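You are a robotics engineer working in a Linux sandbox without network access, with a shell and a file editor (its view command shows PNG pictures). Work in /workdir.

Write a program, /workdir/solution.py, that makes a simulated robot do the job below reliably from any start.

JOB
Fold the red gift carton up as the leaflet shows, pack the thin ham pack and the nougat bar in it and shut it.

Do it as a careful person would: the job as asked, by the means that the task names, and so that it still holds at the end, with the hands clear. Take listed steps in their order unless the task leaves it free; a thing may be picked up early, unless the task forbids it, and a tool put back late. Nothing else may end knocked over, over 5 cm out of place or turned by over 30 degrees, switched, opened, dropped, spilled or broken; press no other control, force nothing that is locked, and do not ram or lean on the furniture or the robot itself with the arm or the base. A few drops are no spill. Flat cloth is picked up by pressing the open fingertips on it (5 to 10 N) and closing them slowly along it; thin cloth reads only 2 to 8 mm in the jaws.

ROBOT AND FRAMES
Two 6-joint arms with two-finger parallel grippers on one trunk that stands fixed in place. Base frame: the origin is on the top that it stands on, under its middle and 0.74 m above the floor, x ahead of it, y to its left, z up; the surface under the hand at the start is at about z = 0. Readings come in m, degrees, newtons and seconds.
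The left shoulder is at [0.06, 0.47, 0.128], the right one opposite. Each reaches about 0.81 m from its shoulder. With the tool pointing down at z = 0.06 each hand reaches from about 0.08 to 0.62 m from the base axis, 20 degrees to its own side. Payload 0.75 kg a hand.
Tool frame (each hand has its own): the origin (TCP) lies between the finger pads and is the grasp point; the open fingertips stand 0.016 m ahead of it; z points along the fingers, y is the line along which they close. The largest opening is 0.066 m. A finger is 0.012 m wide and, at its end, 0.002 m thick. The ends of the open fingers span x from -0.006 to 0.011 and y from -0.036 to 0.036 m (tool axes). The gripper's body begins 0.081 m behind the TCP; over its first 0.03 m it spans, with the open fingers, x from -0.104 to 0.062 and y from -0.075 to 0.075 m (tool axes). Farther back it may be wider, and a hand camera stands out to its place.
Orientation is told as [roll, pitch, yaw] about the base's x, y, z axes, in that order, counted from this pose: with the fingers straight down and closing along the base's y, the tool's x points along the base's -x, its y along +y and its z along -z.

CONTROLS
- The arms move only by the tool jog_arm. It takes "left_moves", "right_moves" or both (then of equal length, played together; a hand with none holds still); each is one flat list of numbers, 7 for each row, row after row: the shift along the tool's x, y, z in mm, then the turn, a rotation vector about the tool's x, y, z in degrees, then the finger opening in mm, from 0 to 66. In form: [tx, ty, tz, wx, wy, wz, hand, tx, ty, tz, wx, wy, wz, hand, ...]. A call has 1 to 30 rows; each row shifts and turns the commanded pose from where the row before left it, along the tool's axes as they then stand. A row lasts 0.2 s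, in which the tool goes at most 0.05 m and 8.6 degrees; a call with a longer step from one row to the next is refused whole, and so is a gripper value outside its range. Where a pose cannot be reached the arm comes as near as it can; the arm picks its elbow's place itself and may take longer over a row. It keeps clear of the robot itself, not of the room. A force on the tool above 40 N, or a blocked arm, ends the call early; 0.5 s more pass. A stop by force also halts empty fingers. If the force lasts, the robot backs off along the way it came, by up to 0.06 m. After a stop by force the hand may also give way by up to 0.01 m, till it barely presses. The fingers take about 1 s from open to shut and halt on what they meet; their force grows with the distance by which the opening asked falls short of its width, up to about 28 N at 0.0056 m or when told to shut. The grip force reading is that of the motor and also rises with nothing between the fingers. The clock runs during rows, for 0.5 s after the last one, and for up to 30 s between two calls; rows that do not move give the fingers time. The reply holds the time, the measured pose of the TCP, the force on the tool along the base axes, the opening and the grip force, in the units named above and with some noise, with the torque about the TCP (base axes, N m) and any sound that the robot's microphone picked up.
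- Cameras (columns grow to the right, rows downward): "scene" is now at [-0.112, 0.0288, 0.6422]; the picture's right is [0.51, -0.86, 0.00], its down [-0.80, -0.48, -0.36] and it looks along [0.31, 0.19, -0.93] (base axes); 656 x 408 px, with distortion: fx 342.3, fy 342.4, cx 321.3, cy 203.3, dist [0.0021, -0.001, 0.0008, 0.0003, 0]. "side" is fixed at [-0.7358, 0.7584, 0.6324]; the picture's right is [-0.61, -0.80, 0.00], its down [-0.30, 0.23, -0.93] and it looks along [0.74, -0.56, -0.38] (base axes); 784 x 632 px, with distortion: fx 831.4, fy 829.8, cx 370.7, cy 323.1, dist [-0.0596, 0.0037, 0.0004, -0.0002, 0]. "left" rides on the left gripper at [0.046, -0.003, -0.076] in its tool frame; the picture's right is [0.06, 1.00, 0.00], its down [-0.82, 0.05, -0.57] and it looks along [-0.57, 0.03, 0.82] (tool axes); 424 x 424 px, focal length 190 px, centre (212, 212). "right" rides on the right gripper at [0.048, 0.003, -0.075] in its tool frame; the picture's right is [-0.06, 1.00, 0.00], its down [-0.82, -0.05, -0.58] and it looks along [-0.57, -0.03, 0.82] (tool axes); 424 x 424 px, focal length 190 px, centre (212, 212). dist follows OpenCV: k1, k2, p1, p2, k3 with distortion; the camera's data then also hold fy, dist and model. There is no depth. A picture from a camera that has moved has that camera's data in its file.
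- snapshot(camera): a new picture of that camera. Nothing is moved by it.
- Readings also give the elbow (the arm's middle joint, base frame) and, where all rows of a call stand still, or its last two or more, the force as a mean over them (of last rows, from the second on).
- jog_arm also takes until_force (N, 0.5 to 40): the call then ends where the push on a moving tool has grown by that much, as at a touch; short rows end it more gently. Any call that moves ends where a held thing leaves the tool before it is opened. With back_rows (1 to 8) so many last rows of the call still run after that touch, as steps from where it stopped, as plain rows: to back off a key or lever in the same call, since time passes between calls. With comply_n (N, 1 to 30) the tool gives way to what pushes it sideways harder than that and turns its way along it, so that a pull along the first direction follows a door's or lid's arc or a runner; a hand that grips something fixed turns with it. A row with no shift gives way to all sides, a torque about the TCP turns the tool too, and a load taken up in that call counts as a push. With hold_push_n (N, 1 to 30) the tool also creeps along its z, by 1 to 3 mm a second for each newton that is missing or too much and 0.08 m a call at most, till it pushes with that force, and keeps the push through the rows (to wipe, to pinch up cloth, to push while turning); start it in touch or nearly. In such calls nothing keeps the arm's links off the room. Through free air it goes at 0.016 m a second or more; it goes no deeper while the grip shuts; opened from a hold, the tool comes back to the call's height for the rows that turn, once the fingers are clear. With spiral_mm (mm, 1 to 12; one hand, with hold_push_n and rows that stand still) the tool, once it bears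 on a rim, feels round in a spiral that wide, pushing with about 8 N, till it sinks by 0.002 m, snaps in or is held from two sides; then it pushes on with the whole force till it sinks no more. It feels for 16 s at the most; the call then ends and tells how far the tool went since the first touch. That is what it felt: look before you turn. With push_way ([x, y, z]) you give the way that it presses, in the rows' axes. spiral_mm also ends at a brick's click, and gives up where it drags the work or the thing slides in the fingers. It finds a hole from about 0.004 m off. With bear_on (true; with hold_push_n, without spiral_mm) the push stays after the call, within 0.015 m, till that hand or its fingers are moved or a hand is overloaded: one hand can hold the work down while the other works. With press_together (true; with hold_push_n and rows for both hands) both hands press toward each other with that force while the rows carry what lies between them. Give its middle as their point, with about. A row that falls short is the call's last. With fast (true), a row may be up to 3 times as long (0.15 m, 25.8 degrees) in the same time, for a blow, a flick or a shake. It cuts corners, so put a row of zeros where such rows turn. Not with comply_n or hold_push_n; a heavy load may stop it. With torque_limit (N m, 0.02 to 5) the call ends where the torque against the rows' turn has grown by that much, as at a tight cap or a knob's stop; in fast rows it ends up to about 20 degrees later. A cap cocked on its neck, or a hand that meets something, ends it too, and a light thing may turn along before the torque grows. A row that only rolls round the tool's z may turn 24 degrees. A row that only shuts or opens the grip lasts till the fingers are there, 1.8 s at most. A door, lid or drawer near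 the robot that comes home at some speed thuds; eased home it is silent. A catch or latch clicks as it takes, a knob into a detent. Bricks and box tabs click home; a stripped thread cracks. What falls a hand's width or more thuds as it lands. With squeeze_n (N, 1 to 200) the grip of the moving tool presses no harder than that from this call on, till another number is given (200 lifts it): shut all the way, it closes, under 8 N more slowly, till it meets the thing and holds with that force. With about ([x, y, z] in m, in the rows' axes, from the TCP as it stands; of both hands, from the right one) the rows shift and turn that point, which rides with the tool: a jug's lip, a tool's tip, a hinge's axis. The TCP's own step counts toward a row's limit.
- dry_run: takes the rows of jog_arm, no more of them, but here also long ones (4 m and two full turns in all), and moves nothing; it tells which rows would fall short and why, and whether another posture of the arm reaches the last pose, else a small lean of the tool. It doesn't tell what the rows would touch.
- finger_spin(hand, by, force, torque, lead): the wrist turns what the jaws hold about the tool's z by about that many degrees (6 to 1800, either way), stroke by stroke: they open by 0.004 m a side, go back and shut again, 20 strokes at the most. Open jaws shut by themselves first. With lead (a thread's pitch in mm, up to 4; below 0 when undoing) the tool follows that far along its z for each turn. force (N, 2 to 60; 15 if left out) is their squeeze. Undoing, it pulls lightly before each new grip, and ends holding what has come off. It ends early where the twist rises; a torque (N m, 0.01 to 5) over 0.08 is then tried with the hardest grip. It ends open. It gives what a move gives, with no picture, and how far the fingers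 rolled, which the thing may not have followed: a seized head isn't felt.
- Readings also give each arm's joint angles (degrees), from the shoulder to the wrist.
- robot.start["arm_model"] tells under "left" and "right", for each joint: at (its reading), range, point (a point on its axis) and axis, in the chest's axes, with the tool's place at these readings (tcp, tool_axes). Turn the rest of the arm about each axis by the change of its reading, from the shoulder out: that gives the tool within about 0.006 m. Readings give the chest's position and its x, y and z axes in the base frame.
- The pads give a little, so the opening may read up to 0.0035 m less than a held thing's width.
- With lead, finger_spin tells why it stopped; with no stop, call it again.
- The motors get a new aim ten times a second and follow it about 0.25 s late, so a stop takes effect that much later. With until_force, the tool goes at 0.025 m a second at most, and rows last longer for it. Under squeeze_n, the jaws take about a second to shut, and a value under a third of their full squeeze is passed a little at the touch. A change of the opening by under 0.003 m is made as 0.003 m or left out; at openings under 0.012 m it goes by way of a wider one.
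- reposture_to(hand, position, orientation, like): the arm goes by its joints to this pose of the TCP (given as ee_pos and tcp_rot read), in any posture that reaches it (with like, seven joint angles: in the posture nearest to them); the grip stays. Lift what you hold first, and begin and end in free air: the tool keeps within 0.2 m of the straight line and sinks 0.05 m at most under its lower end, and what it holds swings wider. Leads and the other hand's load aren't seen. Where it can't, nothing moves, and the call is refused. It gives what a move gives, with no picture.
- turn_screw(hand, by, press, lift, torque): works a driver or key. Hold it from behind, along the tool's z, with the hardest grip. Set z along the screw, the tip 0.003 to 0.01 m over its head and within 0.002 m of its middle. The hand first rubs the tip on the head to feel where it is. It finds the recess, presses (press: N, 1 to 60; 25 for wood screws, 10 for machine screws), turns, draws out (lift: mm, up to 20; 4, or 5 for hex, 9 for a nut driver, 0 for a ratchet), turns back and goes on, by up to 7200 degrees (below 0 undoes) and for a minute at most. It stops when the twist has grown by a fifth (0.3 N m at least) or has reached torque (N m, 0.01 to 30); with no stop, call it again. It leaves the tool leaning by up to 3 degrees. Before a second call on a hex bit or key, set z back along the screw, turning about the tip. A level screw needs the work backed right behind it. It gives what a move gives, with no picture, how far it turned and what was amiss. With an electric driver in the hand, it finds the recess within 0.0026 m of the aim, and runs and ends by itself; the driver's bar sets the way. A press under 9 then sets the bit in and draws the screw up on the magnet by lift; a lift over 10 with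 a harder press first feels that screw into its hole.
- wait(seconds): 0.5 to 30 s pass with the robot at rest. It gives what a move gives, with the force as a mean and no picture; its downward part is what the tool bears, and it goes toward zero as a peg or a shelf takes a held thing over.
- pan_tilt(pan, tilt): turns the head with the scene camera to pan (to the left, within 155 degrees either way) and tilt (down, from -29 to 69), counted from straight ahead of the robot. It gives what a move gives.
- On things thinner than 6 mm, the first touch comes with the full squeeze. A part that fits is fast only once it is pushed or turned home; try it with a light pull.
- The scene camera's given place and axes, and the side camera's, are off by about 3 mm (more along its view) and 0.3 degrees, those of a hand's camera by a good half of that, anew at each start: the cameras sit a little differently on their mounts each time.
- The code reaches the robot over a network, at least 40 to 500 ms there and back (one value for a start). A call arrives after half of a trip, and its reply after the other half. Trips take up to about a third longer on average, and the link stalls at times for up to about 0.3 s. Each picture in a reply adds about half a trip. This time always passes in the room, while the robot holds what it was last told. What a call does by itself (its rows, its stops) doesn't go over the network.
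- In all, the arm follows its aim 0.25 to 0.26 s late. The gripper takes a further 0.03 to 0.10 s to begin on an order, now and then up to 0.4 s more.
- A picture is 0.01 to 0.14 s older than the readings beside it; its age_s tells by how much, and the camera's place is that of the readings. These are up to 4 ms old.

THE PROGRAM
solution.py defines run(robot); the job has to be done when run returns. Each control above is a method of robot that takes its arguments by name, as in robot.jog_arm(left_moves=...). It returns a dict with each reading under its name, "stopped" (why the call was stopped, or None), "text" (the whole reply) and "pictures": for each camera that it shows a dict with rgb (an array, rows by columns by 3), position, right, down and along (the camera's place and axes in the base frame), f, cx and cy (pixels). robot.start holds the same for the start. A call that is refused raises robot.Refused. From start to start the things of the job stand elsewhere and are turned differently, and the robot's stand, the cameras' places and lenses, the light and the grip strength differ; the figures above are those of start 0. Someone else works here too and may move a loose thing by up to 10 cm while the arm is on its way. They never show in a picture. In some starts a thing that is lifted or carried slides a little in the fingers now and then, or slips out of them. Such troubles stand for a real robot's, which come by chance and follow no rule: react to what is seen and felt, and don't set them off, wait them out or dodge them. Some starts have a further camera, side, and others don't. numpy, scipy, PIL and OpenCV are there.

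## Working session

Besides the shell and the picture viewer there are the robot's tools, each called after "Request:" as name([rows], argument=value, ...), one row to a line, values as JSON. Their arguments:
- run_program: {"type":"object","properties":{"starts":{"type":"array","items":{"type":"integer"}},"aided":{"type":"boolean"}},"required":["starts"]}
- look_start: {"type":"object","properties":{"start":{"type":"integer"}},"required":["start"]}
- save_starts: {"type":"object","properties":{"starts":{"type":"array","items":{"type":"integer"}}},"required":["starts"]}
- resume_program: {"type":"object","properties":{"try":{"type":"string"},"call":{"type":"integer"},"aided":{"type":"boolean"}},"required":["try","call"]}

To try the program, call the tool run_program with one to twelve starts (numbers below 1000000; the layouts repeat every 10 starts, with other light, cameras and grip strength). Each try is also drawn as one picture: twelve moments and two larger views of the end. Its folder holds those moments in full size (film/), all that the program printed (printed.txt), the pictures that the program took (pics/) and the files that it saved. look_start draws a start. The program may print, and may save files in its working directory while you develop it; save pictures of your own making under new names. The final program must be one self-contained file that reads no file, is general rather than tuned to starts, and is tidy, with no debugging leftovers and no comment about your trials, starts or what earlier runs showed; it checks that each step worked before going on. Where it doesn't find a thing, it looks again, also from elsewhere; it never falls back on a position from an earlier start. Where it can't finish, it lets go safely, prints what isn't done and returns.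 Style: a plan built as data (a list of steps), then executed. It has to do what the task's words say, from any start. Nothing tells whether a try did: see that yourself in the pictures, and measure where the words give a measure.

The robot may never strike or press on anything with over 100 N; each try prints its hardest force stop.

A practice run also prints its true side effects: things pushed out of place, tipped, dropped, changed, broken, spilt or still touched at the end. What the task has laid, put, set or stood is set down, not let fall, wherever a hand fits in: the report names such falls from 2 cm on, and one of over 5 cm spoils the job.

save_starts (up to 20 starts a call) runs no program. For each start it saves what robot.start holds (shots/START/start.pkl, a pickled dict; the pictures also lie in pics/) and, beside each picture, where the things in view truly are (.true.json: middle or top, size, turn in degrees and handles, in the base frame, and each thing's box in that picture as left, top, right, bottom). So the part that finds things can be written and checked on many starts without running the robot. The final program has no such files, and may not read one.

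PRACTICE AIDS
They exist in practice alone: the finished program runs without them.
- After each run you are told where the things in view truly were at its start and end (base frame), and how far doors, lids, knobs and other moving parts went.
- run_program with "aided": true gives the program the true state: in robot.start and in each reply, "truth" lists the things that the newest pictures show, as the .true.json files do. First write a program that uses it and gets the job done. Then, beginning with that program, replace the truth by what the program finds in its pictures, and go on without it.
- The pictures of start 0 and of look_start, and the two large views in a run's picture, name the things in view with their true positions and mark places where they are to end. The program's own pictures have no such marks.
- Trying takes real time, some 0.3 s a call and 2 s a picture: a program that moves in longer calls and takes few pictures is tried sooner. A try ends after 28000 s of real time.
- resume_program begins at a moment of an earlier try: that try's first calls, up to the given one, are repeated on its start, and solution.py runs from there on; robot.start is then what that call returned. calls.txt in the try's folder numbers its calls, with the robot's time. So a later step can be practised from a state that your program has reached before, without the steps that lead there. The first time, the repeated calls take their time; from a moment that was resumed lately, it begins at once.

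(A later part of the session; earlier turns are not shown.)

```bash
cd /workdir && cat src/a_motion.py src/c_cell.py
```

```text
"""Fold the gift carton, pack the ham and the nougat in it, and shut it.

Lengths are in mm, angles in degrees and forces in N unless a name says otherwise.
The carton's frame has its origin under the middle of the floor panel, x along the
long walls, y toward the lid and z up.
"""
import re
from copy import copy
from dataclasses import dataclass, replace

import cv2
import numpy as np
from scipy.optimize import least_squares
from scipy.spatial.transform import Rotation

LEFT, RIGHT = "left", "right"
OTHER = {LEFT: RIGHT, RIGHT: LEFT}
SIDE = {LEFT: -1, RIGHT: 1}


class Failed(Exception):
    """A step could not be carried out."""


# ---------------------------------------------------------------- geometry

def turn(x=0.0, y=0.0, z=0.0):
    """Matrix of a rotation vector in degrees."""
    return cv2.Rodrigues(np.radians([float(x), float(y), float(z)]))[0]


def turn_vector(matrix):
    return np.degrees(Rotation.from_matrix(matrix).as_rotvec())


def cos(angle):
    return np.cos(np.radians(angle))


def sin(angle):
    return np.sin(np.radians(angle))


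def wrap(angle):
    return (angle + 180.0) % 360.0 - 180.0


def azimuth(vector):
    return np.degrees(np.arctan2(vector[1], vector[0]))


def on_table(place, point=(0.0, 0.0, 0.0)):
    """Where a point of a thing at `place` (x, y, yaw) is."""
    return np.array([place[0], place[1], 0.0]) + np.asarray(point) @ turn(z=place[2]).T


def apart(place, other):
    """The distance and the angle between two places."""
    return np.hypot(place[0] - other[0], place[1] - other[1]), abs(wrap(place[2] - other[2]))


def aim(camera, lean=0.0, toward=0.0):
    """Tool axes: fingers down, the hand camera on the side `camera` (an azimuth),
    then the gripper's body leant by `lean` toward the azimuth `toward`."""
    return (turn(-lean * sin(toward), lean * cos(toward), 0) @ turn(z=camera)
            @ np.diag([1.0, -1.0, -1.0]))


def tilt(camera, out, front):
    """Tool axes with the gripper's body leant outward and toward the front."""
    return aim(camera, np.hypot(out, front), azimuth((out, -front)))


def rolled(roll, out):
    """Tool axes leant outward, the jaws' line then turned about the lid's hinge."""
    return turn(x=roll) @ aim(0, out, 0)


# ---------------------------------------------------------------- the arms

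SHOULDER = {LEFT: np.array([60.0, 470.0, 128.0]), RIGHT: np.array([60.0, -470.0, 128.0])}
UPPER_ARM, FOREARM, HAND_LENGTH = np.array([60.0, 0.0, 300.0]), 300.0, 199.7
FLANGE = np.array([[0.0, 0.0, 1.0], [0.0, 1.0, 0.0], [-1.0, 0.0, 0.0]])
POINTING_DOWN = np.diag([-1.0, 1.0, -1.0])
FINGERTIP = np.array([3.0, 0.0, 16.0])
OPEN = 66.0
JOINT_SIGN = {LEFT: np.array([-1, 1, 1, -1, 1, -1]), RIGHT: np.ones(6)}
JOINT_LOW = np.array([-172.0, -101.0, 22.0, -172.0, 8.0, -172.0])
JOINT_HIGH = np.array([172.0, 67.0, 175.0, 172.0, 123.0, 172.0])
STIFFNESS = np.radians([108.0, 250.0, 255.0, 53.0, 104.0, 25.0])   # N m per degree
FRICTION_LAG = np.array([0.31, 0.08, 0.48, 0.19, 0.12, 0.32])
LAG_PER_LOAD = np.array([0.0, 0.147, 0.0, 0.0, 0.0, 0.0])


def chain(hand, q):
    """Fingertip, tool axes, joint axes and joint places for the joint angles q."""
    waist = turn(z=q[0])
    upper = waist @ turn(y=q[1])
    fore = upper @ turn(y=q[2] - 90)
    rolled = fore @ turn(x=q[3])
    bent = rolled @ turn(y=q[4])
    axes = bent @ turn(x=q[5]) @ FLANGE
    shoulder = SHOULDER[hand]
    elbow = shoulder + upper @ UPPER_ARM
    wrist = elbow + fore[:, 0] * FOREARM
    tip = wrist + axes[:, 2] * HAND_LENGTH + axes @ FINGERTIP
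    joint_axes = np.array([waist[:, 2], waist[:, 1], waist[:, 1], fore[:, 0], rolled[:, 1], bent[:, 0]])
    return tip, axes, joint_axes, np.array([shoulder, shoulder, elbow, wrist, wrist, wrist])


def forward(hand, q):
    return chain(hand, q)[:2]


def inverse(hand, tip, axes):
    """The joint angles for a pose, with the elbow up and the wrist bent down; None if out of range."""
    wrist = tip - axes @ FINGERTIP - axes[:, 2] * HAND_LENGTH - SHOULDER[hand]
    upper = np.linalg.norm(UPPER_ARM)
    crook = np.degrees(np.arctan2(UPPER_ARM[0], UPPER_ARM[2]))
    stretch = (wrist @ wrist - upper ** 2 - FOREARM ** 2) / (2 * upper * FOREARM)
    if abs(stretch) > 1:
        return None
    bend = np.degrees(np.arccos(stretch))
    q0 = azimuth(wrist)
    q1 = np.degrees(np.arctan2(np.hypot(*wrist[:2]), wrist[2])
                    - np.arctan2(FOREARM * sin(bend), upper + FOREARM * stretch)) - crook
    q2 = bend + crook
    m = (turn(z=q0) @ turn(y=q1 + q2 - 90)).T @ axes @ FLANGE.T
    q = np.r_[q0, q1, q2, np.degrees([np.arctan2(m[1, 0], -m[2, 0]), np.arccos(np.clip(m[0, 0], -1, 1)),
                                      np.arctan2(m[0, 1], m[0, 2])])]
    return q if np.all(q > JOINT_LOW) and np.all(q < JOINT_HIGH) else None


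def nearest(hand, tip, axes, near, stride):
    """Joint angles within `stride` of `near` for a pose; at the arm's limits the tool's axes give a little."""
    def misses(q):
        reached, reached_axes = forward(hand, q)
        return np.r_[reached - tip, turn_vector(axes.T @ reached_axes) / 5]

    q = inverse(hand, tip, axes)
    if q is None or np.abs(q - near).max() > stride:
        low, high = np.maximum(JOINT_LOW, near - stride), np.minimum(JOINT_HIGH, near + stride)
        result = least_squares(misses, np.clip(near, low + 0.1, high - 0.1), bounds=(low, high), xtol=1e-3)
        if np.linalg.norm(result.fun) > 5:
            raise Failed(f"the {hand} hand cannot reach {tip.round()}")
        q = result.x
    return q


def joint_loads(hand, q, push):
    """Joint torques (N m): from the arm's own weight, and from pushing with the fingertip."""
    tip, axes, joint_axes, places = chain(hand, q)
    shoulder, elbow, wrist = places[0], places[2], places[3]
    centres = np.array([(shoulder + elbow) / 2, (elbow + wrist) / 2, wrist + 0.15 * (elbow - wrist),
                        wrist + 40 * axes[:, 2], tip - axes @ [28, 0, 121]])
    weights = np.array([3.98, 2.84, 1.99, 1.42, 3.41])
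    carried = np.arange(1, 6)[None, :] >= np.arange(6)[:, None]
    levers = np.cross(joint_axes[:, None], centres[None] - places[:, None]) / 1000
    return -(levers[..., 2] * carried) @ weights, np.cross(joint_axes, tip - places) @ push / 1000


@dataclass
class To:
    """A waypoint; what is left out stays as it was.

    With `jaw` (a direction) the point is that of the fingertip on that side, not the
    middle between the two. `push` is the force to bear on whatever is there. `free`
    goes there by the joints instead of along a straight line.
    """
    point: object = None
    axes: object = None
    gap: float = None
    push: object = None
    jaw: object = None
    speed: float = 130.0
    seconds: float = 0.0
    free: bool = False


class Arm:
    """One arm: its calibration, its aim, and the rows that take it to a new aim."""

    def __init__(self, hand, reading):
        self.hand = hand
        self.offset = np.zeros(6)       # true joint angles less the read ones
        self.gap = min(OPEN, 1000 * reading[hand + "_gripper_width"])
        self.adopt(reading)

    def read_pose(self, reading):
        axes = Rotation.from_euler("xyz", reading[self.hand + "_tcp_rot"], degrees=True).as_matrix()
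        axes = axes @ POINTING_DOWN
        return 1000 * np.array(reading[self.hand + "_ee_pos"]) + axes @ FINGERTIP, axes

    def read_joints(self, reading):
        coarse = np.delete(reading[self.hand + "_joint angles"], 2) * JOINT_SIGN[self.hand]
        fine = inverse(self.hand, *self.read_pose(reading))
        return coarse if fine is None or np.abs(fine - coarse).max() > 2 else fine

    def adopt(self, reading):
        """Take the measured pose as the aim, as the robot does after a stop."""
        self.q = self.read_joints(reading) + self.offset
        self.sent = self.read_pose(reading)
        self.lag, self.push = np.zeros(6), np.zeros(3)

    def command(self, q, push):
        """The pose to ask for so that the soft arm comes to q and pushes as wanted."""
        weight, pushing = joint_loads(self.hand, q, push)
        lag = (FRICTION_LAG + LAG_PER_LOAD * np.abs(weight)) * self.lag
        asked = q - self.offset + lag + (pushing - weight) / STIFFNESS
        return forward(self.hand, np.clip(asked, JOINT_LOW - 2, JOINT_HIGH + 2))

    def poses_to(self, tip, axes, gap, push, way):
        """The poses to ask for, one for each row, on the way to a new aim."""
        tip0, axes0 = forward(self.hand, self.q)
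        q0, gap0, push0 = self.q, self.gap, self.push
        twist = turn_vector(axes0.T @ axes)
        if way.free:
            goal = nearest(self.hand, tip, axes, q0, 360)
            change = np.abs(goal - q0)
            count = max(change[:3].sum() / 4, change[1:].sum() / 9, np.linalg.norm(twist) / 6)
        else:
            count = np.linalg.norm(twist) / min(7, way.speed / 8)
        count = max(count, np.linalg.norm(tip - tip0) / (0.2 * way.speed),
                    np.linalg.norm(push - push0) / 7, way.seconds / 0.2, 1)
        count = int(np.ceil(count - 1e-6))
        poses = []
        for share in np.arange(1, count + 1) / count:
            if way.free:
                q = q0 + share * (goal - q0)
            else:
                q = nearest(self.hand, tip0 + share * (tip - tip0), axes0 @ turn(*(share * twist)), self.q, 40)
            self.lag = np.clip(self.lag + (q - self.q) / 0.08, -1, 1)
            self.q, self.gap, self.push = q, gap0 + share * (gap - gap0), push0 + share * (push - push0)
            poses.append((*self.command(q, self.push), self.gap))
        return poses

    def row_toward(self, tip, axes, gap):
        """One row from the last pose sent toward this one, and whether it gets there."""
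        tip0, axes0 = self.sent
        centre0 = tip0 - axes0 @ FINGERTIP
        shift, twist = tip - axes @ FINGERTIP - centre0, turn_vector(axes0.T @ axes)
        count = int(max(np.linalg.norm(shift) / 49, np.linalg.norm(twist) / 8.5)) + 1
        axes = axes0 @ turn(*(twist / count))
        self.sent = centre0 + shift / count + axes @ FINGERTIP, axes
        return [round(float(value), 4) for value in (*(axes0.T @ shift / count), *(twist / count), gap)], count == 1


class Rig:
    """Both arms, moved in a frame on the table.

    In the carton's frame the left hand's waypoints are mirrored, so that +x is each
    hand's own side and one set of figures serves both ends of the carton.
    """

    def __init__(self, robot):
        self.robot = robot
        self.reading, self.clicks = robot.start, 0
        self.arms = {hand: Arm(hand, robot.start) for hand in SIDE}
        self.use_frame()

    def use_frame(self, place=(0.0, 0.0, 0.0), mirrored=False):
        self.origin = on_table(place)
        self.frame = {hand: turn(z=place[2]) @ np.diag([SIDE[hand] if mirrored else 1, 1, 1]) for hand in SIDE}

    def to_base(self, hand, point, axes):
        frame = self.frame[hand]
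        return self.origin + frame @ point, frame @ axes @ np.diag([1, round(np.linalg.det(frame)), 1])

    def to_frame(self, hand, point, axes):
        frame = self.frame[hand]
        return frame.T @ (point - self.origin), frame.T @ axes @ np.diag([1, round(np.linalg.det(frame)), 1])

    def pose(self, hand):
        """The middle between the fingertips and the tool's axes, by the latest reading."""
        arm = self.arms[hand]
        return self.to_frame(hand, *forward(hand, arm.read_joints(self.reading) + arm.offset))

    def held_back(self, hand):
        """How far a hand is from its aim."""
        return np.linalg.norm(self.pose(hand)[0] - self.to_frame(hand, *forward(hand, self.arms[hand].q))[0])

    def width(self, hand):
        return 1000 * self.reading[hand + "_gripper_width"]

    def plan(self, hand, ways):
        """An arm as it is after the waypoints, and the poses that take it through them."""
        arm, poses = copy(self.arms[hand]), []
        for way in ways:
            tip, axes = self.to_frame(hand, *forward(hand, arm.q))
            axes = axes if way.axes is None else way.axes
            gap = arm.gap if way.gap is None else way.gap
            push = arm.push if way.push is None else self.frame[hand] @ np.array(way.push, float)
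            if way.point is not None:
                tip = np.array(way.point, float)
                if way.jaw is not None:
                    tip -= axes[:, 1] * np.sign(axes[:, 1] @ way.jaw) * gap / 2
            poses += arm.poses_to(*self.to_base(hand, tip, axes), gap, push, way)
        return arm, poses

    def can_move(self, hand, *ways):
        try:
            self.plan(hand, ways)
        except Failed:
            return False
        return True

    def move(self, hand, *ways, carrying=False, **options):
        """Play the waypoints. Card that leaves the fingers is no reason to stop, unless `carrying`."""
        arm, poses = self.plan(hand, ways)
        self.arms[hand], done = arm, 0
        while done < len(poses):
            rows, aims = [], []
            while done < len(poses) and len(aims) < 30:
                row, arrived = arm.row_toward(*poses[done])
                rows += row
                aims.append(done)
                done += arrived
            self.note(self.robot.jog_arm(**{hand + "_moves": rows}, **options))
            trouble = self.reading["stopped"] or "".join(re.findall(r"out of reach", self.reading["text"]))
            row = re.search(r"row (\d+).*left the tool", trouble)
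            if row and not carrying:
                done = aims[min(int(row[1]), len(aims)) - 1]
                self.send(OTHER[hand], *self.arms[OTHER[hand]].sent)
                self.send(hand, *poses[done][:2])
            elif trouble:
                self.anchor()
                raise Failed(f"a move ended early ({trouble.split(';')[0]})")

    def make_up(self, hand):
        """Push harder by what it takes to bring a hand that is held back to its aim."""
        arm = self.arms[hand]
        _, _, joint_axes, places = chain(hand, arm.q)
        tip, reached = forward(hand, arm.q)[0], forward(hand, arm.read_joints(self.reading) + arm.offset)[0]
        levers = np.radians(np.cross(joint_axes, tip - places))
        softness = levers.T @ (np.degrees(levers) / 1000 / STIFFNESS[:, None])
        extra = np.clip(np.linalg.solve(softness, tip - reached), -8, 8)
        self.move(hand, To(push=self.frame[hand].T @ (arm.push + extra), seconds=0.6))

    def note(self, reading):
        self.reading = reading
        self.clicks += len(re.findall(r"heard:.*click", reading["text"]))

    def pause(self, seconds):
        self.note(self.robot.wait(seconds=seconds))

    def send(self, hand, tip, axes):
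        """Ask for a pose outright: a stop makes both arms forget the one that their rows count from."""
        self.note(self.robot.reposture_to(
            hand=hand, position=list((tip - axes @ FINGERTIP) / 1000),
            orientation=list(Rotation.from_matrix(axes @ POINTING_DOWN).as_euler("xyz", degrees=True)),
            like=list(self.reading[hand + "_joint angles"])))
        self.arms[hand].sent = tip, axes

    def settle(self, hand, *ways):
        """Move through free air, and there clear the small errors that the rows have added up."""
        self.move(hand, *ways)
        self.send(hand, *self.arms[hand].sent)

    def anchor(self):
        """Have both hands stay where they are."""
        for arm in self.arms.values():
            arm.adopt(self.reading)
        for hand, arm in self.arms.items():
            self.send(hand, *arm.command(arm.q, arm.push))

    def has_room(self, hand, point, axes):
        """Whether the hand gets straight to a pose without meeting the robot's own body."""
        arm, q = self.arms[hand], inverse(hand, *self.to_base(hand, np.array(point, float), axes))
        if q is None:
            return False
        (tip0, axes0), (tip, axes) = arm.sent, arm.command(q, arm.push)
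        shift = axes0.T @ (tip - axes @ FINGERTIP - tip0) + FINGERTIP
        row = [float(value) for value in (*shift, *turn_vector(axes0.T @ axes), OPEN)]
        return "fall short" not in self.robot.dry_run(**{hand + "_moves": row})["text"]


# ---------------------------------------------------------------- arms and cameras together

SCENE = "scene"
WORK_PLACE = np.array([300.0, 0.0, -88.0])
LOOKOUTS = (((230, -40, 260), aim(0, 15, 0)), ((450, -20, 230), aim(-90, 5, -90)), ((250, -130, 240), aim(0)))


class Cell(Rig):
    """The arms, the cameras with their calibration, and what is known of the carton."""

    def __init__(self, robot):
        super().__init__(robot)
        self.mounts = {}
        for hand, arm in self.arms.items():
            tip, axes = arm.read_pose(robot.start)
            picture = Picture(robot.start["pictures"][hand])
            self.mounts[hand] = axes.T @ (picture.position - tip), axes.T @ picture.axes
        self.camera_errors = {camera: np.zeros(6) for camera in (LEFT, RIGHT, SCENE)}
        self.gains = {camera: colour_gains(robot.start["pictures"][camera]) for camera in self.camera_errors}
        self.shape = None                   # the carton as it was last seen
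        self.folds = {}                     # the angles that its hinges are taken to have
        self.locked = set()                 # the hinges that can move no more
        self.holds = dict.fromkeys(SIDE)    # where each hand holds it down
        self.places = {}                    # where the goods were last seen

    def camera_pose(self, hand, q, error):
        tip, axes = forward(hand, q)
        offset, mount = self.mounts[hand]
        return tip + axes @ (offset + error[:3]), axes @ turn(*error[3:]) @ mount

    def picture(self, camera):
        """A new picture, with its camera where calibration puts it."""
        picture = Picture(self.robot.snapshot(camera=camera)["pictures"][camera], self.gains[camera])
        error = self.camera_errors[camera]
        if camera == SCENE:
            return picture.moved(error[:3], error[3:], picture.position)
        arm, (offset, mount) = self.arms[camera], self.mounts[camera]
        axes = picture.axes @ mount.T
        read = arm.read_joints(self.reading)
        joints = inverse(camera, picture.position - axes @ offset, axes)
        picture.joints = read if joints is None else joints
        picture.position, picture.axes = self.camera_pose(camera, picture.joints + arm.offset, error)
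        return picture

    def guesses(self, picture, loose):
        """Shapes that the carton may have, the likeliest first, each with the hinges that may be at other angles."""
        def all_loose(shape):
            return {**{hinge: shape[hinge] + np.arange(-100, 41, 10) for hinge in self.folds
                       if hinge not in self.locked}, **loose}

        shape = {**flat_blank(place_of(self.shape)), **self.folds}
        if shape["back"] < 30 and not any(spot and spot.on_floor for spot in self.holds.values()):
            shape.update(floor=shape["back"], back=0)       # it rests on the lid, with the floor in the air
        yield shape, loose
        yield shape, all_loose(shape)
        for undone in (0, 1 / 3, 2 / 3, 1):     # it may have been moved, and the last fold may not have held
            guess = {key: shape[key] + undone * (self.shape[key] - shape[key]) for key in shape}
            guess = find_carton(guess, picture, 150, 45)
            yield guess, loose
            yield guess, all_loose(guess)

    def look(self, loose=None, cameras=(SCENE,)):
        """Find the carton anew, and let waypoints count from it.

        Each hinge in `loose` may be at any of the angles given for it.
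        """
        pictures, share, found = [self.picture(camera) for camera in cameras], 0, None
        for guess, hinges in self.guesses(pictures[0], loose or {}):
            new_share, new = fit_carton(guess, pictures, hinges)
            if new_share > share + 0.05:
                share, found = new_share, new
            if share > GOOD_FIT:
                break
        if share < FAIR_FIT:
            share, found = fit_carton(find_carton(self.shape, pictures[0], 300, 180), pictures, loose or {})
            if share < GOOD_FIT:
                raise Failed("the carton isn't seen in the shape that it should have")
        self.shape = found
        self.use_carton_frame()
        return found

    def use_carton_frame(self):
        self.use_frame(place_of(self.shape), mirrored=True)

    def park(self, hand):
        """Take a hand that is in free air up and out to its own side."""
        self.use_frame(WORK_PLACE, mirrored=True)
        tip, _ = self.pose(hand)
        self.settle(hand, To((*tip[:2], max(tip[2], 110)), push=(0, 0, 0)), To((340, 10, 190), aim(0, 15, 0), free=True))
        if self.shape:
            self.use_carton_frame()

    def survey(self):
        """Pictures of the whole table, one after another: the head's, then the hands' from above."""
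        yield self.picture(SCENE)
        for hand in SIDE:
            for point, axes in LOOKOUTS:
                self.use_frame(WORK_PLACE, mirrored=True)
                self.move(hand, To(point, axes, OPEN, free=True), To(seconds=0.4))
                picture = self.picture(hand)
                self.park(hand)
                yield picture


# ---------------------------------------------------------------- finding the blank, and calibration

# Views of the flat blank: the camera's side, the hand's lean, where it leans, the distance.
VIEWS = ((90, 25, -60, 240), (90, 20, 60, 240), (45, 40, -45, 230), (0, 35, 45, 250), (0, 50, 0, 270),
         (-60, 40, -45, 280), (-90, 55, 25, 260), (-110, 50, 0, 300), (-120, 25, -60, 300))
SIGHT = np.array([-0.28, 0.0, 0.96])    # the hand camera's best line of sight, in the tool's axes


def find_blank(cell, attempt):
    cell.robot.pan_tilt(pan=0, tilt=58)
    cell.anchor()
    for hand in SIDE:
        cell.park(hand)
    for picture in cell.survey():
        share, shape = fit_carton(find_carton(flat_blank((250, 0, 0)), picture, 400, 180), [picture], {})
        if share > FAIR_FIT:
            cell.shape = shape
            return
    raise Failed("the flat carton isn't seen")


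def sight_blank(cell, hand, views, swing):
    """Joint angles, and the camera's place and axes in the blank's frame, for each view in reach."""
    blank = flat_blank(place_of(cell.shape))
    middle = on_table(place_of(blank), MIDDLE)
    outward = SIDE[hand] * (SHOULDER[hand] + [200, 0, 0] - middle)
    cell.use_frame((*middle[:2], azimuth(outward) + swing), mirrored=True)
    sightings = []
    for camera, lean, toward, distance in views:
        axes = aim(camera, lean, toward)
        tip = [20, -10, 0] - axes @ (distance * SIGHT + cell.mounts[hand][0])
        wrist = cell.to_base(hand, tip - 215 * axes[:, 2], axes)[0]
        ways = To(tip, axes, OPEN, free=True), To(seconds=0.4)
        if wrist[0] > 480 or np.linalg.norm((wrist - SHOULDER[hand])[:2]) < 130 or not cell.can_move(hand, *ways):
            continue
        cell.move(hand, *ways)
        picture = cell.picture(hand)
        shape, points, share = fit(find_carton(blank, picture, 70, 10), [picture],
                                   dict(zip(CAMERA, (15, 15, 15, 4, 4, 4))), (20, 12, 7, 4, 2.5, 2))
        if points > 100 and share > 0.65:
            seen, rotation = corrected(picture, shape), turn(z=-shape["yaw"])
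            sightings.append((picture.joints, rotation @ (seen.position - on_table(place_of(shape))),
                              rotation @ seen.axes))
    cell.park(hand)
    return sightings


def calibrate(cell, attempt, views, least):
    """Find the joints' offsets and the cameras' errors from views of the flat blank."""
    before = place_of(cell.look())
    sightings = {hand: sight_blank(cell, hand, VIEWS if attempt else views, 15 * sin(90 * attempt)) for hand in SIDE}
    picture = cell.picture(SCENE)
    if max(apart(place_of(cell.look()), before)) > 2 or min(map(len, sightings.values())) < max(1, least - attempt):
        raise Failed("too few steady views of the blank")
    arm_spreads = [3, 3, 3, 3, 3, 3, 2, 2, 2, 0.2, 0.2, 0.2]
    spreads = np.array([4, 4, 0.5, *arm_spreads, *arm_spreads])

    def misses(steps):
        figures, found = steps * spreads, [steps]
        place = before + figures[:3]
        for hand, errors in zip(SIDE, figures[3:].reshape(2, 12)):
            for joints, position, axes in sightings[hand]:
                model_position, model_axes = cell.camera_pose(hand, joints + errors[:6], errors[6:])
                position, axes = on_table(place, position), turn(z=place[2]) @ axes
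                found += [(position - model_position + (axes - model_axes) @ [0, -60, 170]) / 0.7,
                          turn_vector(axes @ model_axes.T) / 0.2]
        return np.concatenate(found)

    result = least_squares(misses, np.zeros(len(spreads)), loss="soft_l1", f_scale=2)
    if np.median(np.abs(result.fun[len(spreads):])) > 2:
        raise Failed("the views of the blank don't agree")
    figures = result.x * spreads
    for hand, errors in zip(SIDE, figures[3:].reshape(2, 12)):
        arm = cell.arms[hand]
        arm.q, arm.offset, cell.camera_errors[hand] = arm.q + errors[:6] - arm.offset, errors[:6], errors[6:]
    cell.shape = flat_blank(before + figures[:3])
    shape, _, _ = fit(cell.shape, [picture], dict(zip(CAMERA, (3, 3, 4, 0.3, 0.3, 0.3))))
    cell.camera_errors[SCENE] = cell.camera_errors[SCENE] + [shape[key] for key in CAMERA]
    cell.use_carton_frame()
```

```bash
cd /workdir && cat src/d_table.py src/f_plan.py dv.py
```

```text
# ---------------------------------------------------------------- handling the goods

GRIP_HEIGHT = 8.0
GENTLE, FIRM = 5, 200                   # the grip's squeeze
ALL_YAWS = range(0, 360, 10)
SPARE_PLACES = {LEFT: ((90, 255, 90), (280, 490, 90), (330, 560, 0), (40, 190, 90)),
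                RIGHT: ((90, -255, 90), (30, -190, 90))}
GOODS_AREA = ((-60, -420, 0), (450, -420, 0), (500, 0, 0), (450, 420, 0), (450, 720, 0), (-60, 720, 0))
# Ways to take a thing that lies near an arm's base: lean, shift along the thing, and twist.
GRASPS = ((0, 0, 0), (20, 0, 0), (25, 20, 0), (30, 25, 15), (30, 25, -15), (35, 35, 25), (35, 35, -25))


def hand_for(place):
    return LEFT if place[1] > 0 else RIGHT


def goods_picture(cell, picture):
    """The picture with bare table where the carton is, and beyond where goods can lie."""
    picture, corners = copy(picture), np.array(GOODS_AREA, float)
    border = np.concatenate([np.linspace(a, b, 20) for a, b in zip(corners, np.roll(corners, -1, 0))])
    area = cv2.fillPoly(np.zeros(picture.card.shape, np.uint8), [picture.project(border).astype(np.int32)], 1)
    hidden = cv2.dilate(silhouette(cell.shape, picture), np.ones((3, 3), np.uint8)) >= area
    picture.tones = np.where(hidden[..., None], np.median(picture.tones[picture.wood > 0], 0), picture.tones)
    return picture


def locate(cell, goods):
    """Look the table over for a thing."""
    for picture in cell.survey():
        score, place = goods.find(goods_picture(cell, picture), (200, 100, goods.size[2]), 520, ALL_YAWS, 4)
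        if score > 0.58:
            cell.places[goods] = place
            return place
    raise Failed(f"the {goods.name} isn't seen")


def camera_side(hand, place):
    """The camera's side for jaws across a thing, with the gripper's long side away from the head's mast."""
    home = azimuth(SHOULDER[hand][:2] - place[:2])
    camera = home + wrap(2 * (place[2] - home)) / 2
    return camera + 180 * (np.linalg.norm(on_table((*place[:2], camera), (-100, 0, 0))) < 85)


def grasp_for(cell, hand, place, attempt):
    """The spot on the table, the tool's axes and their lean with which the hand has room to take a thing."""
    camera = camera_side(hand, place)
    margin = on_table((0, 0, azimuth(SHOULDER[hand] - place)), (6, 0, 0))
    cell.move(hand, To((*place[:2], 100), aim(camera), free=True))
    for lean, shift, twist in GRASPS[attempt // 2:]:
        spot, axes = on_table((*place[:2], camera), (-shift, 0, 0))[:2], aim(camera + twist) @ turn(y=lean)
        if cell.has_room(hand, margin + (*spot, 0), axes):
            return spot, axes, lean
    raise Failed(f"the {hand} hand has no room at {place[:2].round()}")


def look_down_at(cell, hand, goods):
    """Where the hand's camera shows a thing, near where it was last seen."""
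    picture = goods_picture(cell, cell.picture(hand))
    _, place = goods.find(picture, (*cell.places[goods][:2], goods.size[2]), 60, ALL_YAWS, 4)
    score, place = goods.find(picture, (*place[:2], goods.size[2]), 8, place[2] + np.arange(-8, 9, 2), 1)
    if score < 0.55:
        raise Failed(f"the {goods.name} isn't where it was")
    cell.places[goods] = place
    return place


def pick(cell, goods, attempt):
    """Take a thing up from where it was last seen. Gives the hand that has it, and that hand's lean."""
    place = cell.places[goods]
    hand = hand_for(place)
    cell.use_frame()
    cell.move(hand, To((*place[:2], 100), aim(camera_side(hand, place)), OPEN, free=True), To(seconds=0.4))
    place = look_down_at(cell, hand, goods)
    spot, axes, lean = grasp_for(cell, hand, place, attempt)
    cell.move(hand, To((*spot, 70), axes, free=True), To((*spot, 28)), To(seconds=0.4))
    if max(apart(look_down_at(cell, hand, goods), place)) > 8:
        raise Failed(f"the {goods.name} has been moved")
    cell.move(hand, To((*spot, GRIP_HEIGHT), speed=60))
    cell.move(hand, To(gap=0, seconds=2), squeeze_n=GENTLE)
    check_grip(cell, hand, goods)
    cell.move(hand, To((*spot, 40), speed=80), carrying=True)
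    return hand, lean


def check_grip(cell, hand, goods):
    if abs(cell.width(hand) - goods.size[1]) > 6:
        raise Failed(f"the {goods.name} isn't in the hand")


def let_go_of(cell, hand):
    cell.arms[hand].gap = min(OPEN, cell.width(hand) + 5.5)
    cell.move(hand, To(seconds=0.8), squeeze_n=FIRM)


def room_round(cell, place):
    """How far a thing at `place` is from the blank's way to the work place and from the hands at work."""
    start = place_of(cell.shape)
    outline = on_table(start, np.pad(np.concatenate(list(RIMS.values()))[:, 0], ((0, 0), (0, 1))))[:, :2]
    swept = outline + np.linspace(0, 1, 8)[:, None, None] * (TURNING_PLACE - on_table(start, PIVOT))[:2]
    to_hands = max(150 - place[0], abs(place[1]) - 400) + 30
    return min(np.linalg.norm(swept - place[:2], axis=-1).min() - 40,
               np.linalg.norm(TURNING_PLACE[:2] - place[:2]) - 260, to_hands)


def spare_place(cell, goods):
    """The best of the spare places on the side where a thing lies."""
    picture = goods_picture(cell, cell.picture(SCENE))

    def merit(spot):
        bare = picture.from_above(picture.wood, (*spot[:2], 0), spot[2], (65, 35), 5).mean()
        return min(room_round(cell, spot), 50) + 200 * min(bare, 0.9)

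    return np.array(max(SPARE_PLACES[hand_for(cell.places[goods])], key=merit), float)


def set_down(cell, hand, lean, goods, spot):
    cell.move(hand, To((*spot[:2], 40), aim(camera_side(hand, spot)) @ turn(y=lean), free=True), carrying=True)
    cell.move(hand, To((*spot[:2], GRIP_HEIGHT - 1), speed=50), carrying=True)
    check_grip(cell, hand, goods)
    let_go_of(cell, hand)
    cell.move(hand, To((*spot[:2], 30), speed=80))
    cell.park(hand)


def put_aside(cell, attempt, goods):
    """Move a thing out of the way of the work, if it lies in it."""
    cell.look()
    place = locate(cell, goods)
    if room_round(cell, place) > 45:
        return
    spot = spare_place(cell, goods)
    if apart(spot, place)[0] > 25:
        set_down(cell, *pick(cell, goods, attempt), goods, spot)
        if apart(locate(cell, goods), spot)[0] > 50:
            raise Failed(f"the {goods.name} isn't where it was put")


def pick_upright(cell, goods, attempt):
    """Take a thing with the fingers straight down, after moving it to where there is room for that."""
    for moves in range(3):
        locate(cell, goods)
        spot = spare_place(cell, goods)
        hand, lean = pick(cell, goods, 0 if moves else attempt)
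        if not lean:
            return hand
        set_down(cell, hand, lean, goods, spot)
    raise Failed(f"the {goods.name} can't be taken from above")


# ---------------------------------------------------------------- sliding the blank to the work place

SLACK = (0, 0, 0)
TURNING_PLACE = np.array([310.0, 0.0, 0.0])
PIVOT = np.array([0.0, 25.0, 0.0])
DRAG_FORCE, TABLE_FRICTION = 7, 0.45
SLIP = 1.2              # the fingertips go farther than the card


def touch_down(cell, hand, point, force, toward):
    """Set the shut fingertips on something flat, with the hand leaning toward an azimuth."""
    axes = aim(azimuth(SHOULDER[hand] - point), 15, toward)
    cell.move(hand, To((*point[:2], 45), axes, 0, free=True), To(point + (0, 0, 10)), To(point + (0, 0, 1), speed=40),
              To(push=(0, 0, -force), seconds=0.4))


def drag(cell, hand, start, end):
    """With the fingertips on the card, take it along, feeling its height anew at each stage."""
    for point in np.linspace(start, end, int(np.linalg.norm(end - start) / 60) + 2)[1:]:
        tip, _ = cell.pose(hand)
        push = on_table((0, 0, azimuth(point - tip)), (TABLE_FRICTION * DRAG_FORCE, 0, -DRAG_FORCE))
        cell.move(hand, To(tip, push=push), To((*point[:2], tip[2]), speed=45))


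def lift_off(cell, hand):
    cell.move(hand, To(push=SLACK), To(cell.pose(hand)[0] + (0, 0, 30), speed=80))
    cell.park(hand)


def draw_blank(cell, pivot, goal):
    hand, way = hand_for(pivot + goal), goal - pivot
    touch_down(cell, hand, pivot + (0, 0, CARD), DRAG_FORCE, azimuth(SHOULDER[hand] - pivot))
    drag(cell, hand, pivot, goal + way * min(SLIP - 1, 20 / np.linalg.norm(way)))
    lift_off(cell, hand)
    cell.shape = flat_blank(place_of(cell.shape) + way)


def turn_blank(cell, goal, angle):
    """Push an end flap sideways by its edge. The blank then turns about a point on its other half."""
    place, sense = place_of(cell.shape), np.sign(angle)

    def turned(side, point, angle):
        centre = on_table(place, (-side * 100, 35, 0))
        return centre + turn(z=angle) @ (on_table(place, point) - centre)

    def path_for(side):
        steps = (-3 * sense, *np.linspace(0, angle, int(abs(angle) / 8) + 2))
        return np.array([turned(side, (side * 165, -side * sense * 44, 0), step) for step in steps])

    def drawback(option):
        """A fingertip that is pushed straight away from its shoulder digs into the table."""
        hand, side = option
        path = path_for(side)
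        reach = np.linalg.norm((path - SHOULDER[hand])[:, :2], axis=1)
        outward = np.diff(reach) / np.linalg.norm(np.diff(path, axis=0), axis=1)
        return (np.linalg.norm(turned(side, PIVOT, angle) - goal) + 400 * max(0, outward.max() - 0.5)
                + 3 * max(0, reach.max() - 580) + 3 * max(0, 160 - path[:, 0].min()))

    hand, side = min(((hand, side) for hand in SIDE for side in (-1, 1)), key=drawback)
    path = path_for(side)
    touch_down(cell, hand, path[0], 3, azimuth(path[-1] - path[0]))
    height = (0, 0, cell.pose(hand)[0][2])
    cell.move(hand, *(To(point + height, push=on_table((0, 0, azimuth(point - before)), (2, 0, -2)), speed=45)
                      for before, point in zip(path, path[1:])))
    lift_off(cell, hand)
    cell.shape = flat_blank((*turned(side, (0, 0, 0), angle)[:2], place[2] + angle))


def slide_blank(cell, attempt):
    """Draw and turn the blank with the fingertips to where both hands can work on it."""
    for _ in range(16):
        place = place_of(cell.look())
        pivot, angle = on_table(place, PIVOT), wrap(WORK_PLACE[2] - place[2])
        goal = TURNING_PLACE if abs(angle) > 25 else on_table(WORK_PLACE, PIVOT)
        cell.use_frame()
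        if np.linalg.norm(goal - pivot) > (55 if abs(angle) > 2.5 else 12):
            draw_blank(cell, pivot, goal)
        elif abs(angle) > 2.5:
            turn_blank(cell, goal, angle / np.ceil(abs(angle) / 30))
        else:
            return
    raise Failed("the blank doesn't come to the work place")


# ---------------------------------------------------------------- the plan

ATTEMPTS = 5
PLAN = [
    ("find the blank", find_blank, ()),
    ("calibrate roughly", calibrate, (VIEWS[::2], 2)),
    ("put the nougat bar aside", put_aside, (NOUGAT,)),
    ("put the ham pack aside", put_aside, (HAM,)),
    ("slide the blank between the arms", slide_blank, ()),
    ("calibrate finely", calibrate, (VIEWS, 5)),
    ("crease the back wall's hinge", crease_back_hinge, (RIGHT,)),
    ("raise the front wall", raise_front_wall, (RIGHT,)),
    ("raise the back wall", raise_back_wall, (RIGHT,)),
    ("fold the right back ear in", fold_ear, (RIGHT, "back")),
    ("fold the right front ear in", fold_ear, (RIGHT, "front")),
    ("lift the right end flap", lift_end_flap, (RIGHT,)),
    ("close the right end", close_end, (RIGHT, ON_FLOOR_END)),
    ("lean the lid back", bend_lid, (LEFT, (-34, 0), (-11, 0))),
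    ("fold the left back ear in", fold_ear, (LEFT, "back")),
    ("fold the left front ear in", fold_ear, (LEFT, "front")),
    ("lift the left end flap", lift_end_flap, (LEFT,)),
    ("close the left end", close_end, (LEFT, ON_END_WALL)),
    ("fold the left wing", fold_wing, (LEFT,)),
    ("fold the right wing", fold_wing, (RIGHT,)),
    ("fold the tuck flap", bend_lid, (RIGHT, (-80, 98), (-38, 50))),
    ("pack the ham", pack, (HAM, CARD)),
    ("pack the nougat", pack, (NOUGAT, CARD + HAM.size[2])),
    ("shut the lid", shut_lid, (RIGHT,)),
]


def withdraw(cell):
    """Let go with both hands, from wherever they are, and take them clear."""
    for hand in sorted(SIDE, key=lambda hand: cell.holds[hand] is not None):
        try:
            if cell.holds[hand]:
                cell.use_carton_frame()
                release(cell, hand)
            else:
                tip, axes = cell.pose(hand)
                cell.arms[hand].gap = min(OPEN, cell.width(hand) + 10) * (cell.width(hand) > 1)
                cell.move(hand, To(push=SLACK, seconds=0.8), squeeze_n=FIRM)
                if tip[2] < 150:
                    cell.move(hand, To(tip - 60 * axes[:, 2] + (0, 0, 10), speed=80))
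            cell.park(hand)
        except (Failed, cell.robot.Refused) as trouble:
            print(f"The {hand} hand didn't get clear: {trouble}.")


def carry_out(cell, name, action, arguments):
    for attempt in range(ATTEMPTS):
        try:
            action(cell, attempt, *arguments)
            return True
        except (Failed, cell.robot.Refused) as trouble:
            print(f"Attempt {attempt + 1} to {name} failed: {trouble}.")
            withdraw(cell)
    return False


def run(robot):
    cell = Cell(robot)
    for index, step in enumerate(PLAN):
        if not carry_out(cell, *step):
            print("Not done: " + "; ".join(name for name, _, _ in PLAN[index:]) + ".")
            return
    withdraw(cell)
    print("The carton is folded, packed and shut.")


# ================= DEV AIDS
import builtins, pickle, sys, base64, time, traceback
_LOG=open('log.txt','w')
def print(*a,**k): builtins.print(*a,file=_LOG,flush=True)
np.set_printoptions(precision=1,suppress=True,linewidth=200)
SHORT={'front':'F','back':'B','lid':'lid','tuck':'tuck'}; TRUE={'front wall':'F','back wall':'B','lid':'lid','tuck flap':'tuck'}
for s_ in ('left','right'):
    for n_,k_ in (('front ear','fe'),('back ear','be'),('outer wall','o'),('wall top','t'),('inner wall','i'),('wing','w')):
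        SHORT[s_+' '+n_]=TRUE[s_+' '+n_.replace('wing','lid wing')]=s_[0].upper()+k_
CFG=dict(stop=99,watch=(),cams=('scene',),state=None,calls=0)
class Proxy:
    def __init__(s,robot): s.r=robot; s.start=robot.start; s.Refused=robot.Refused; s.calls=CFG['calls']; s.T={}; s.ang={}; s.t=robot.start.get('time_s',0); s.place=None; s.snaps=0; s.take(robot.start)
    def take(s,r):
        for t in r.get('truth') or []: s.T[t['name'].replace('red gift carton ','')]=t
        s.t=r.get('time_s',s.t)
    def __getattr__(s,name):
        def call(**k):
            s.calls+=1; s.snaps+=name=='snapshot'; r=getattr(s.r,name)(**k); s.take(r)
            x=[l for l in r['text'].split('\n') if l and not l.startswith(('left_','right_','chest','head','time_s')) and 'joints allow' not in l and 'stops so' not in l] if name not in ('snapshot','dry_run') else []
            if name=='dry_run' and 'fall short' in r['text']: print('      dry',r['text'][:230].replace('\n',' '))
            if x: print('      !!',s.t,name,where(),*x,'| stopped' if r.get('stopped') else '')
            return r
        return call
    def where(s,name):
        t=s.T.get(name); return None if t is None else np.array([t['centre'][0]*1000,t['centre'][1]*1000,t['yaw']])
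    def news(s):
        o=''
        for n,k in TRUE.items():
            if n in s.T and abs(s.T[n]['now']-s.ang.get(k,0))>1.5: s.ang[k]=s.T[n]['now']; o+=f' {k}={s.ang[k]:.0f}'
        pl=s.where('red gift carton')
        if pl is not None:
            if s.place is None or np.abs(rel(pl,s.place)).max()>1.5:
                if s.place is not None: o+=f' moved{rel(pl,s.place)}'
                s.place=pl
            if s.T['red gift carton']['tilt']>1.5: o+=f" tilt={s.T['red gift carton']['tilt']}"
        return o
def watched(): return DEV['step'] in CFG['watch'] and DEV.get('on',True)
def rel(a,b): return np.r_[turn(z=-b[2])[:2,:2]@(a-b)[:2],wrap(a[2]-b[2])]
def where(n=2):
    f=sys._getframe(1); o=[]
    while f and len(o)<n:
        if f.f_code.co_name not in ('call','move','where','_look','_move','_fit','look','pause','carry_out','run','<genexpr>','<listcomp>','<dictcomp>','_find','_check','_picture','settle'): o.append(f'{f.f_code.co_name}:{f.f_lineno}')
        if f.f_code.co_name=='carry_out': break
        f=f.f_back
    return '<'.join(o)
_o=dict(look=Cell.look,move=Rig.move,fit=fit,find=Goods.find); DEV=dict(step=0,fit=None,cell=None)
def _fit(*a,**k): r=_o['fit'](*a,**k); DEV['fit']=r[1:]; return r
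def _look(s,loose=None,*a,**k):
    R=s.robot
    try: sh=_o['look'](s,loose,*a,**k)
    except Failed: print(f'   look[{R.t} c{R.calls}] {where()} FAILED fit={DEV["fit"]}',R.news()); raise
    pl=R.where('red gift carton'); e=f'err{rel(place_of(sh),pl)}' if pl is not None else f'at{place_of(sh)}'
    print(f'   look[{R.t} c{R.calls}] {where()} {e} n{DEV["fit"][0]}/{DEV["fit"][1]:.2f}',*(f'~{SHORT.get(k,k)}:{sh[k]:.0f}' for k in dict.fromkeys(['back','lid',*(loose or {})]) if abs(sh[k])>3 or k in (loose or {})),R.news())
    return sh
def _move(s,hand,*ways,**k):
    n=CFG.get('split')
    if n and watched() and len(ways)>n and where(1).split(':')[0] not in ('hold','release','rest','park'):
        for i in range(0,len(ways),n): _move(s,hand,*ways[i:i+n],**k)
        return
    _o['move'](s,hand,*ways,**k); R=s.robot; tg=s.to_frame(hand,*forward(hand,s.arms[hand].q))[0]; o=''
    if watched() and where(1).split(':')[0] not in ('release','rest','park','withdraw'):
        for c in CFG['cams']: R.snapshot(camera=hand if c=='hand' else c)
    o=R.news()
    a=s.arms[hand]; TRK.append((hand,DEV['step'],where(1),a.q-a.offset,a.read_joints(s.reading),a.lag.copy(),a.push.copy(),np.array(s.reading[hand+'_wrist_force']))); pickle.dump(TRK,open('trk.pkl','wb'))
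    h=OTHER[hand]
    if s.holds[h]: o+=f" |H e{(s.pose(h)[0]-s.to_frame(h,*forward(h,s.arms[h].q))[0]).round()} F{np.linalg.norm(s.reading[h+'_wrist_force']):.0f}"
    print(f"      mv[{R.t} c{R.calls}] {where()} {hand[0]} to{tg.round()} e{s.pose(hand)[0]-tg} F{(s.frame[hand].T@np.array(s.reading[hand+'_wrist_force'])).round()} w{s.width(hand):.1f}",o)
def _find(s,picture,middle,reach,*a):
    score,place=_o['find'](s,picture,middle,reach,*a); R=DEV['cell'].robot; t=R.where({'ham pack':'thin ham pack'}.get(s.name,s.name))
    print(f'   find[c{R.calls}] {where(1)} {s.name} r{reach} {score:.2f} at{place}',f'err{rel(place,t)}' if t is not None and place is not None else ''); return score,place
_o['picture']=Cell.picture; _o['check']=check_fold; PICS=[]; TRK=[]
def _picture(s,camera):
    p=_o['picture'](s,camera); R=s.robot; R.news_ang={k:R.T[n]['now'] for n,k in TRUE.items() if n in R.T}
    PICS.append(dict(n=R.snaps,cam=camera,step=DEV['step'],where=where(3),position=p.position,axes=p.axes,joints=getattr(p,'joints',None),shape=s.shape,folds=dict(s.folds),true=R.news_ang,place=R.where('red gift carton'),call=R.calls)); pickle.dump(PICS,open('pics.pkl','wb')); return p
def _check(cell,*a,**k):
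    if CFG.get('hands'): [cell.picture(h) for h in SIDE if not cell.holds[h]]
    return _o['check'](cell,*a,**k)
Cell.picture=_picture; check_fold=_check
Cell.look=_look; Rig.move=_move; fit=_fit; Goods.find=_find
_HOLDS={k:v for k,v in globals().items() if isinstance(v,Hold)}
def _dump(c):
    d=dict(vars(c)); d.pop('robot'); d['arms']={h:dict(vars(a)) for h,a in c.arms.items()}; d['reading']={k:v for k,v in c.reading.items() if k not in ('pictures','truth','arm_model')}
    d['holds']={h:next((k for k,v in _HOLDS.items() if v is s),None) for h,s in c.holds.items()}; d['places']={g.name:p for g,p in c.places.items()}
    return pickle.dumps(d)
def _load(robot,blob):
    d=pickle.loads(blob); c=Cell.__new__(Cell); vars(c).update(d); c.robot=robot; c.arms={}
    for h,v in d['arms'].items(): c.arms[h]=Arm.__new__(Arm); vars(c.arms[h]).update(v)
    c.holds={h:_HOLDS.get(k) for h,k in d['holds'].items()}; c.places={g:d['places'][g.name] for g in (HAM,NOUGAT) if g.name in d['places']}
    return c
def run(robot):
    if CFG.get('states'): _,name,calls,blob=min(CFG['states'],key=lambda s:abs(s[0]+.5-robot.start['time_s'])+1000*(s[0]>robot.start['time_s']+1)); CFG.update(state=(name,blob),calls=calls)
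    R=Proxy(robot); first=0; states={}; t0=time.process_time()
    if CFG['state']: name,blob=CFG['state']; cell=_load(R,base64.b64decode(blob)); first=[s[0] for s in PLAN].index(name)
    else: cell=Cell(R)
    if CFG['state'] and robot.start['time_s']-cell.reading['time_s']>5:
        cell.reading=robot.start; cell.holds=dict.fromkeys(SIDE); cell.folds.update(CFG.get('folds',{}).get(first,{}))
        for h in SIDE: cell.arms[h].gap=min(OPEN,cell.width(h))
        cell.anchor(); n_,a_,g_=PLAN[first]; PLAN[first]=(n_,lambda c,k,*g:a_(c,k+1,*g),g_); print('as a retry')
    DEV['cell']=cell; globals()['ATTEMPTS']=CFG.get('attempts',ATTEMPTS)
    try:
        for i,step in enumerate(PLAN):
            if i<first: continue
            states[i]=(step[0],R.calls,_dump(cell)); pickle.dump(states,open('states.pkl','wb')); DEV['step']=i
            if i>CFG['stop'] or i>=first+CFG.get('steps',99): print('STOP'); return
            print(f'{i} {step[0]} [{R.t} c{R.calls} cpu{time.process_time()-t0:.0f}]')
            if 'hook' in CFG: CFG['hook'](cell,i)
            if not carry_out(cell,*step): print('NOT DONE from',step[0]); builtins.print('NOT DONE',step[0]); return
            if step[1] is calibrate: print('   off',*(a.offset for a in cell.arms.values()),*cell.camera_errors.values())
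        withdraw(cell); R.snapshot(camera='scene'); R.news(); print('DONE',R.t,{k:round(v) for k,v in R.ang.items()})
    except Exception: print('CRASH',traceback.format_exc()); builtins.print('CRASH')
```

```bash
cd /workdir && cat lg.sh sm.sh; W=170 ./lg.sh 076_start43 23 23 1 | sed 's/|H.*F[0-9]*//' | head -60
```

```text
#!/bin/bash
# ./lg.sh RUN FROM [TO] [mv] : log of steps FROM..TO, compact
d=$(ls -d /workdir/runs/$1* | head -1); to=${3:-$2}
awk -v a=$2 -v b=$to -v mv=${4:-0} '/^[0-9]+ /{s=$1} s>=a&&s<=b&&(mv||$1!~/^mv/)' $d/log.txt | sed -E 's/^ +//; s/\[ +/[/g; s/ +\]/]/g; s/ +/ /g; s/(look|mv)\[([0-9]+)\.[0-9] c([0-9]+)\]/\1 c\3/; s/<[a-z_]+:[0-9]+//; s/([0-9])\. /\1 /g; s/([0-9])\.\]/\1]/g; s/^mv //; s/; the commanded.*//' | cut -c1-${W:-170}
#!/bin/bash
# compact summary of runs: ./sm.sh 046 047
for r in "$@"; do for d in /workdir/runs/$r*; do echo "== ${d##*/}"; grep -E "^Attempt|^DONE|^NOT DONE|^CRASH|^STOP|Error|^The |FAILED|!!" $d/log.txt | grep -v "heard: click *$" | cut -c1-${W:-170}; done; done
23 shut the lid [1075.2 c401 cpu0]
c402 rest:1159 l to[200 -45 115] e[-1.7 -0.1 -0.8] F[0 0 2] w65.5 F=89 B=89 lid=-32 tuck=45 Lo=90 Lt=82 Li=97 Lw=92 Ro=90 Rt=94 Ri=86 Rw=90
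c405 hold:1168 l to[135 -30 95] e[0.5 -1.1 -0.8] F[2 -3 0] w24.0 
look c407 hold:1170 err[0.6 -3 0.2] n170/0.85 ~B:89 ~lid:-34 
c409 hold:1176 l to[81 -15 51] e[-1.8 -0.9 0.2] F[4 -2 4] w12.4 moved[5 0.8 1]
c411 hold:1180 l to[82 -15 51] e[-2.1 -1.1 -2] F[2 -1 18] w14.3 Lt=94 Li=85
look c412 hold:1183 err[0.3 -3.1 -0.2] n176/0.89 ~B:89 ~lid:-32 
c414 shut_lid:1523 r to[150 40 200] e[2.1 -0.9 -3.9] F[1 -4 -1] w0.0 
c416 shut_lid:1523 r to[70 120 170] e[0.3 0 -6] F[2 -4 0] w0.0 
c418 shut_lid:1523 r to[20 112 102] e[0.7 1 -7] F[4 -5 -0] w0.0 
c420 shut_lid:1524 r to[20 100 98] e[-0.8 -0.7 -3.6] F[-3 5 -2] w0.0 
c422 shut_lid:1524 r to[20 87 105] e[-1 -2.1 -3.3] F[-1 1 -2] w0.0 lid=-25 
c424 shut_lid:1524 r to[20 74 111] e[-0.4 -1.6 -5.7] F[-1 4 -1] w0.0 lid=-17 
c426 shut_lid:1524 r to[20 60 114] e[-0.9 -0.2 -6.8] F[-1 4 -2] w0.0 B=91 lid=-9 
c428 shut_lid:1524 r to[20 45 116] e[0 -1.5 -5.6] F[-5 6 -0] w0.0 lid=0 
c430 shut_lid:1524 r to[20 35 115] e[1.8 1.7 -5.7] F[1 1 -0] w0.0 lid=7 
c432 shut_lid:1524 r to[20 25 113] e[1.1 1.2 -4.5] F[-1 2 -1] w0.0 lid=18 
c434 shut_lid:1524 r to[20 15 108] e[0.6 0.7 -4.5] F[4 -2 2] w0.0 lid=30 
c436 shut_lid:1524 r to[20 6 102] e[0.4 1.7 -5] F[4 -1 2] w0.0 lid=40 
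c438 shut_lid:1524 r to[20 -2 95] e[0.5 2.4 -5] F[3 -3 2] w0.0 lid=51 
c440 shut_lid:1527 r to[20 -19 113] e[2.2 3.6 -5.8] F[-5 6 1] w50.3 
c442 shut_lid:1528 r to[20 -22 100] e[-0.1 -3 -4.5] F[-3 2 2] w44.4 lid=54 tuck=53 
c444 shut_lid:1529 r to[20 -17 101] e[-0.1 -3.3 -2.9] F[-2 -1 4] w39.6 lid=52 tuck=72 
c446 shut_lid:1529 r to[20 -14 98] e[0.7 -3 -3.7] F[-1 -3 5] w34.9 B=89 lid=55 tuck=85 moved[0.1 2 1] 
c448 shut_lid:1529 r to[20 -11 95] e[1.5 -2.8 -5.1] F[-2 -2 4] w27.9 lid=59 tuck=90 moved[-1.6 6.1 4] 
c450 shut_lid:1530 r to[20 -17 85] e[2.1 -1.4 -6.4] F[-2 -2 3] w27.8 lid=68 
c452 shut_lid:1530 r to[20 -23 71] e[0.9 -2.6 -5.9] F[0 -4 5] w28.1 F=91 lid=76 tuck=81 
c454 shut_lid:1531 r to[20 -35 70] e[1.7 1.6 -7.4] F[3 -1 2] w47.9 B=91 tuck=51 
c456 shut_lid:1531 r to[20 -36 82] e[1 1.6 -5.5] F[2 -3 2] w47.9 
c457 release:1154 l to[135 -30 95] e[1.3 -0.8 -0.8] F[-4 2 -2] w12.0 
c458 rest:1159 l to[200 -45 115] e[0.4 -0.4 -2.2] F[-1 1 -1] w65.5 
c461 shut_lid:1533 r to[20 -39 74] e[1.6 2.2 -6.7] F[-0 1 5] w47.7 lid=85 tuck=48
c463 shut_lid:1533 r to[20 -40 63] e[1.8 3.6 2] F[4 2 17] w47.1 tuck=34
c465 shut_lid:1533 r to[20 -40 63] e[1.7 3.7 1.6] F[3 1 20] w46.9 tuck=31
c468 shut_lid:1536 r to[20 -40 63] e[1.3 3.4 1.4] F[5 -1 8] w47.5 lid=87
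c470 shut_lid:1536 r to[21 -37 89] e[1.9 1 -0.4] F[-0 0 -2] w47.7 lid=67 tuck=40
c472 shut_lid:1536 r to[150 -30 130] e[-0.1 -0.4 -4.3] F[-3 2 0] w47.7 lid=52 moved[3.8 -1.5 1]
c473 rest:1159 r to[200 -45 115] e[1 -0.1 -3.9] F[-1 3 1] w65.7 
look c478 check_fold:1190 err[-1.2 -3.5 -0] n368/0.82 ~B:92 ~lid:49 
Attempt 1 to shut the lid failed: the lid stands at 49 degrees.
c479 withdraw:1585 l to[206 -29 115] e[2.1 0 -1.9] F[-2 -0 -0] w65.5 
c480 withdraw:1587 l to[253 -25 162] e[0.5 0.2 -0.7] F[-0 -0 -3] w65.5 
c481 park:790 l to[340 10 190] e[-0.5 -1.1 -2.2] F[1 -3 -2] w65.5 
c483 withdraw:1585 r to[192 -73 115] e[1.3 -0.7 -1.7] F[0 2 -0] w65.7 
c484 withdraw:1587 r to[239 -79 162] e[-0.4 -0 -0.7] F[-1 -1 -2] w65.7 
c485 park:790 r to[340 10 190] e[0.5 -0 0.1] F[1 -3 -2] w65.7 
NOT DONE from shut the lid
```

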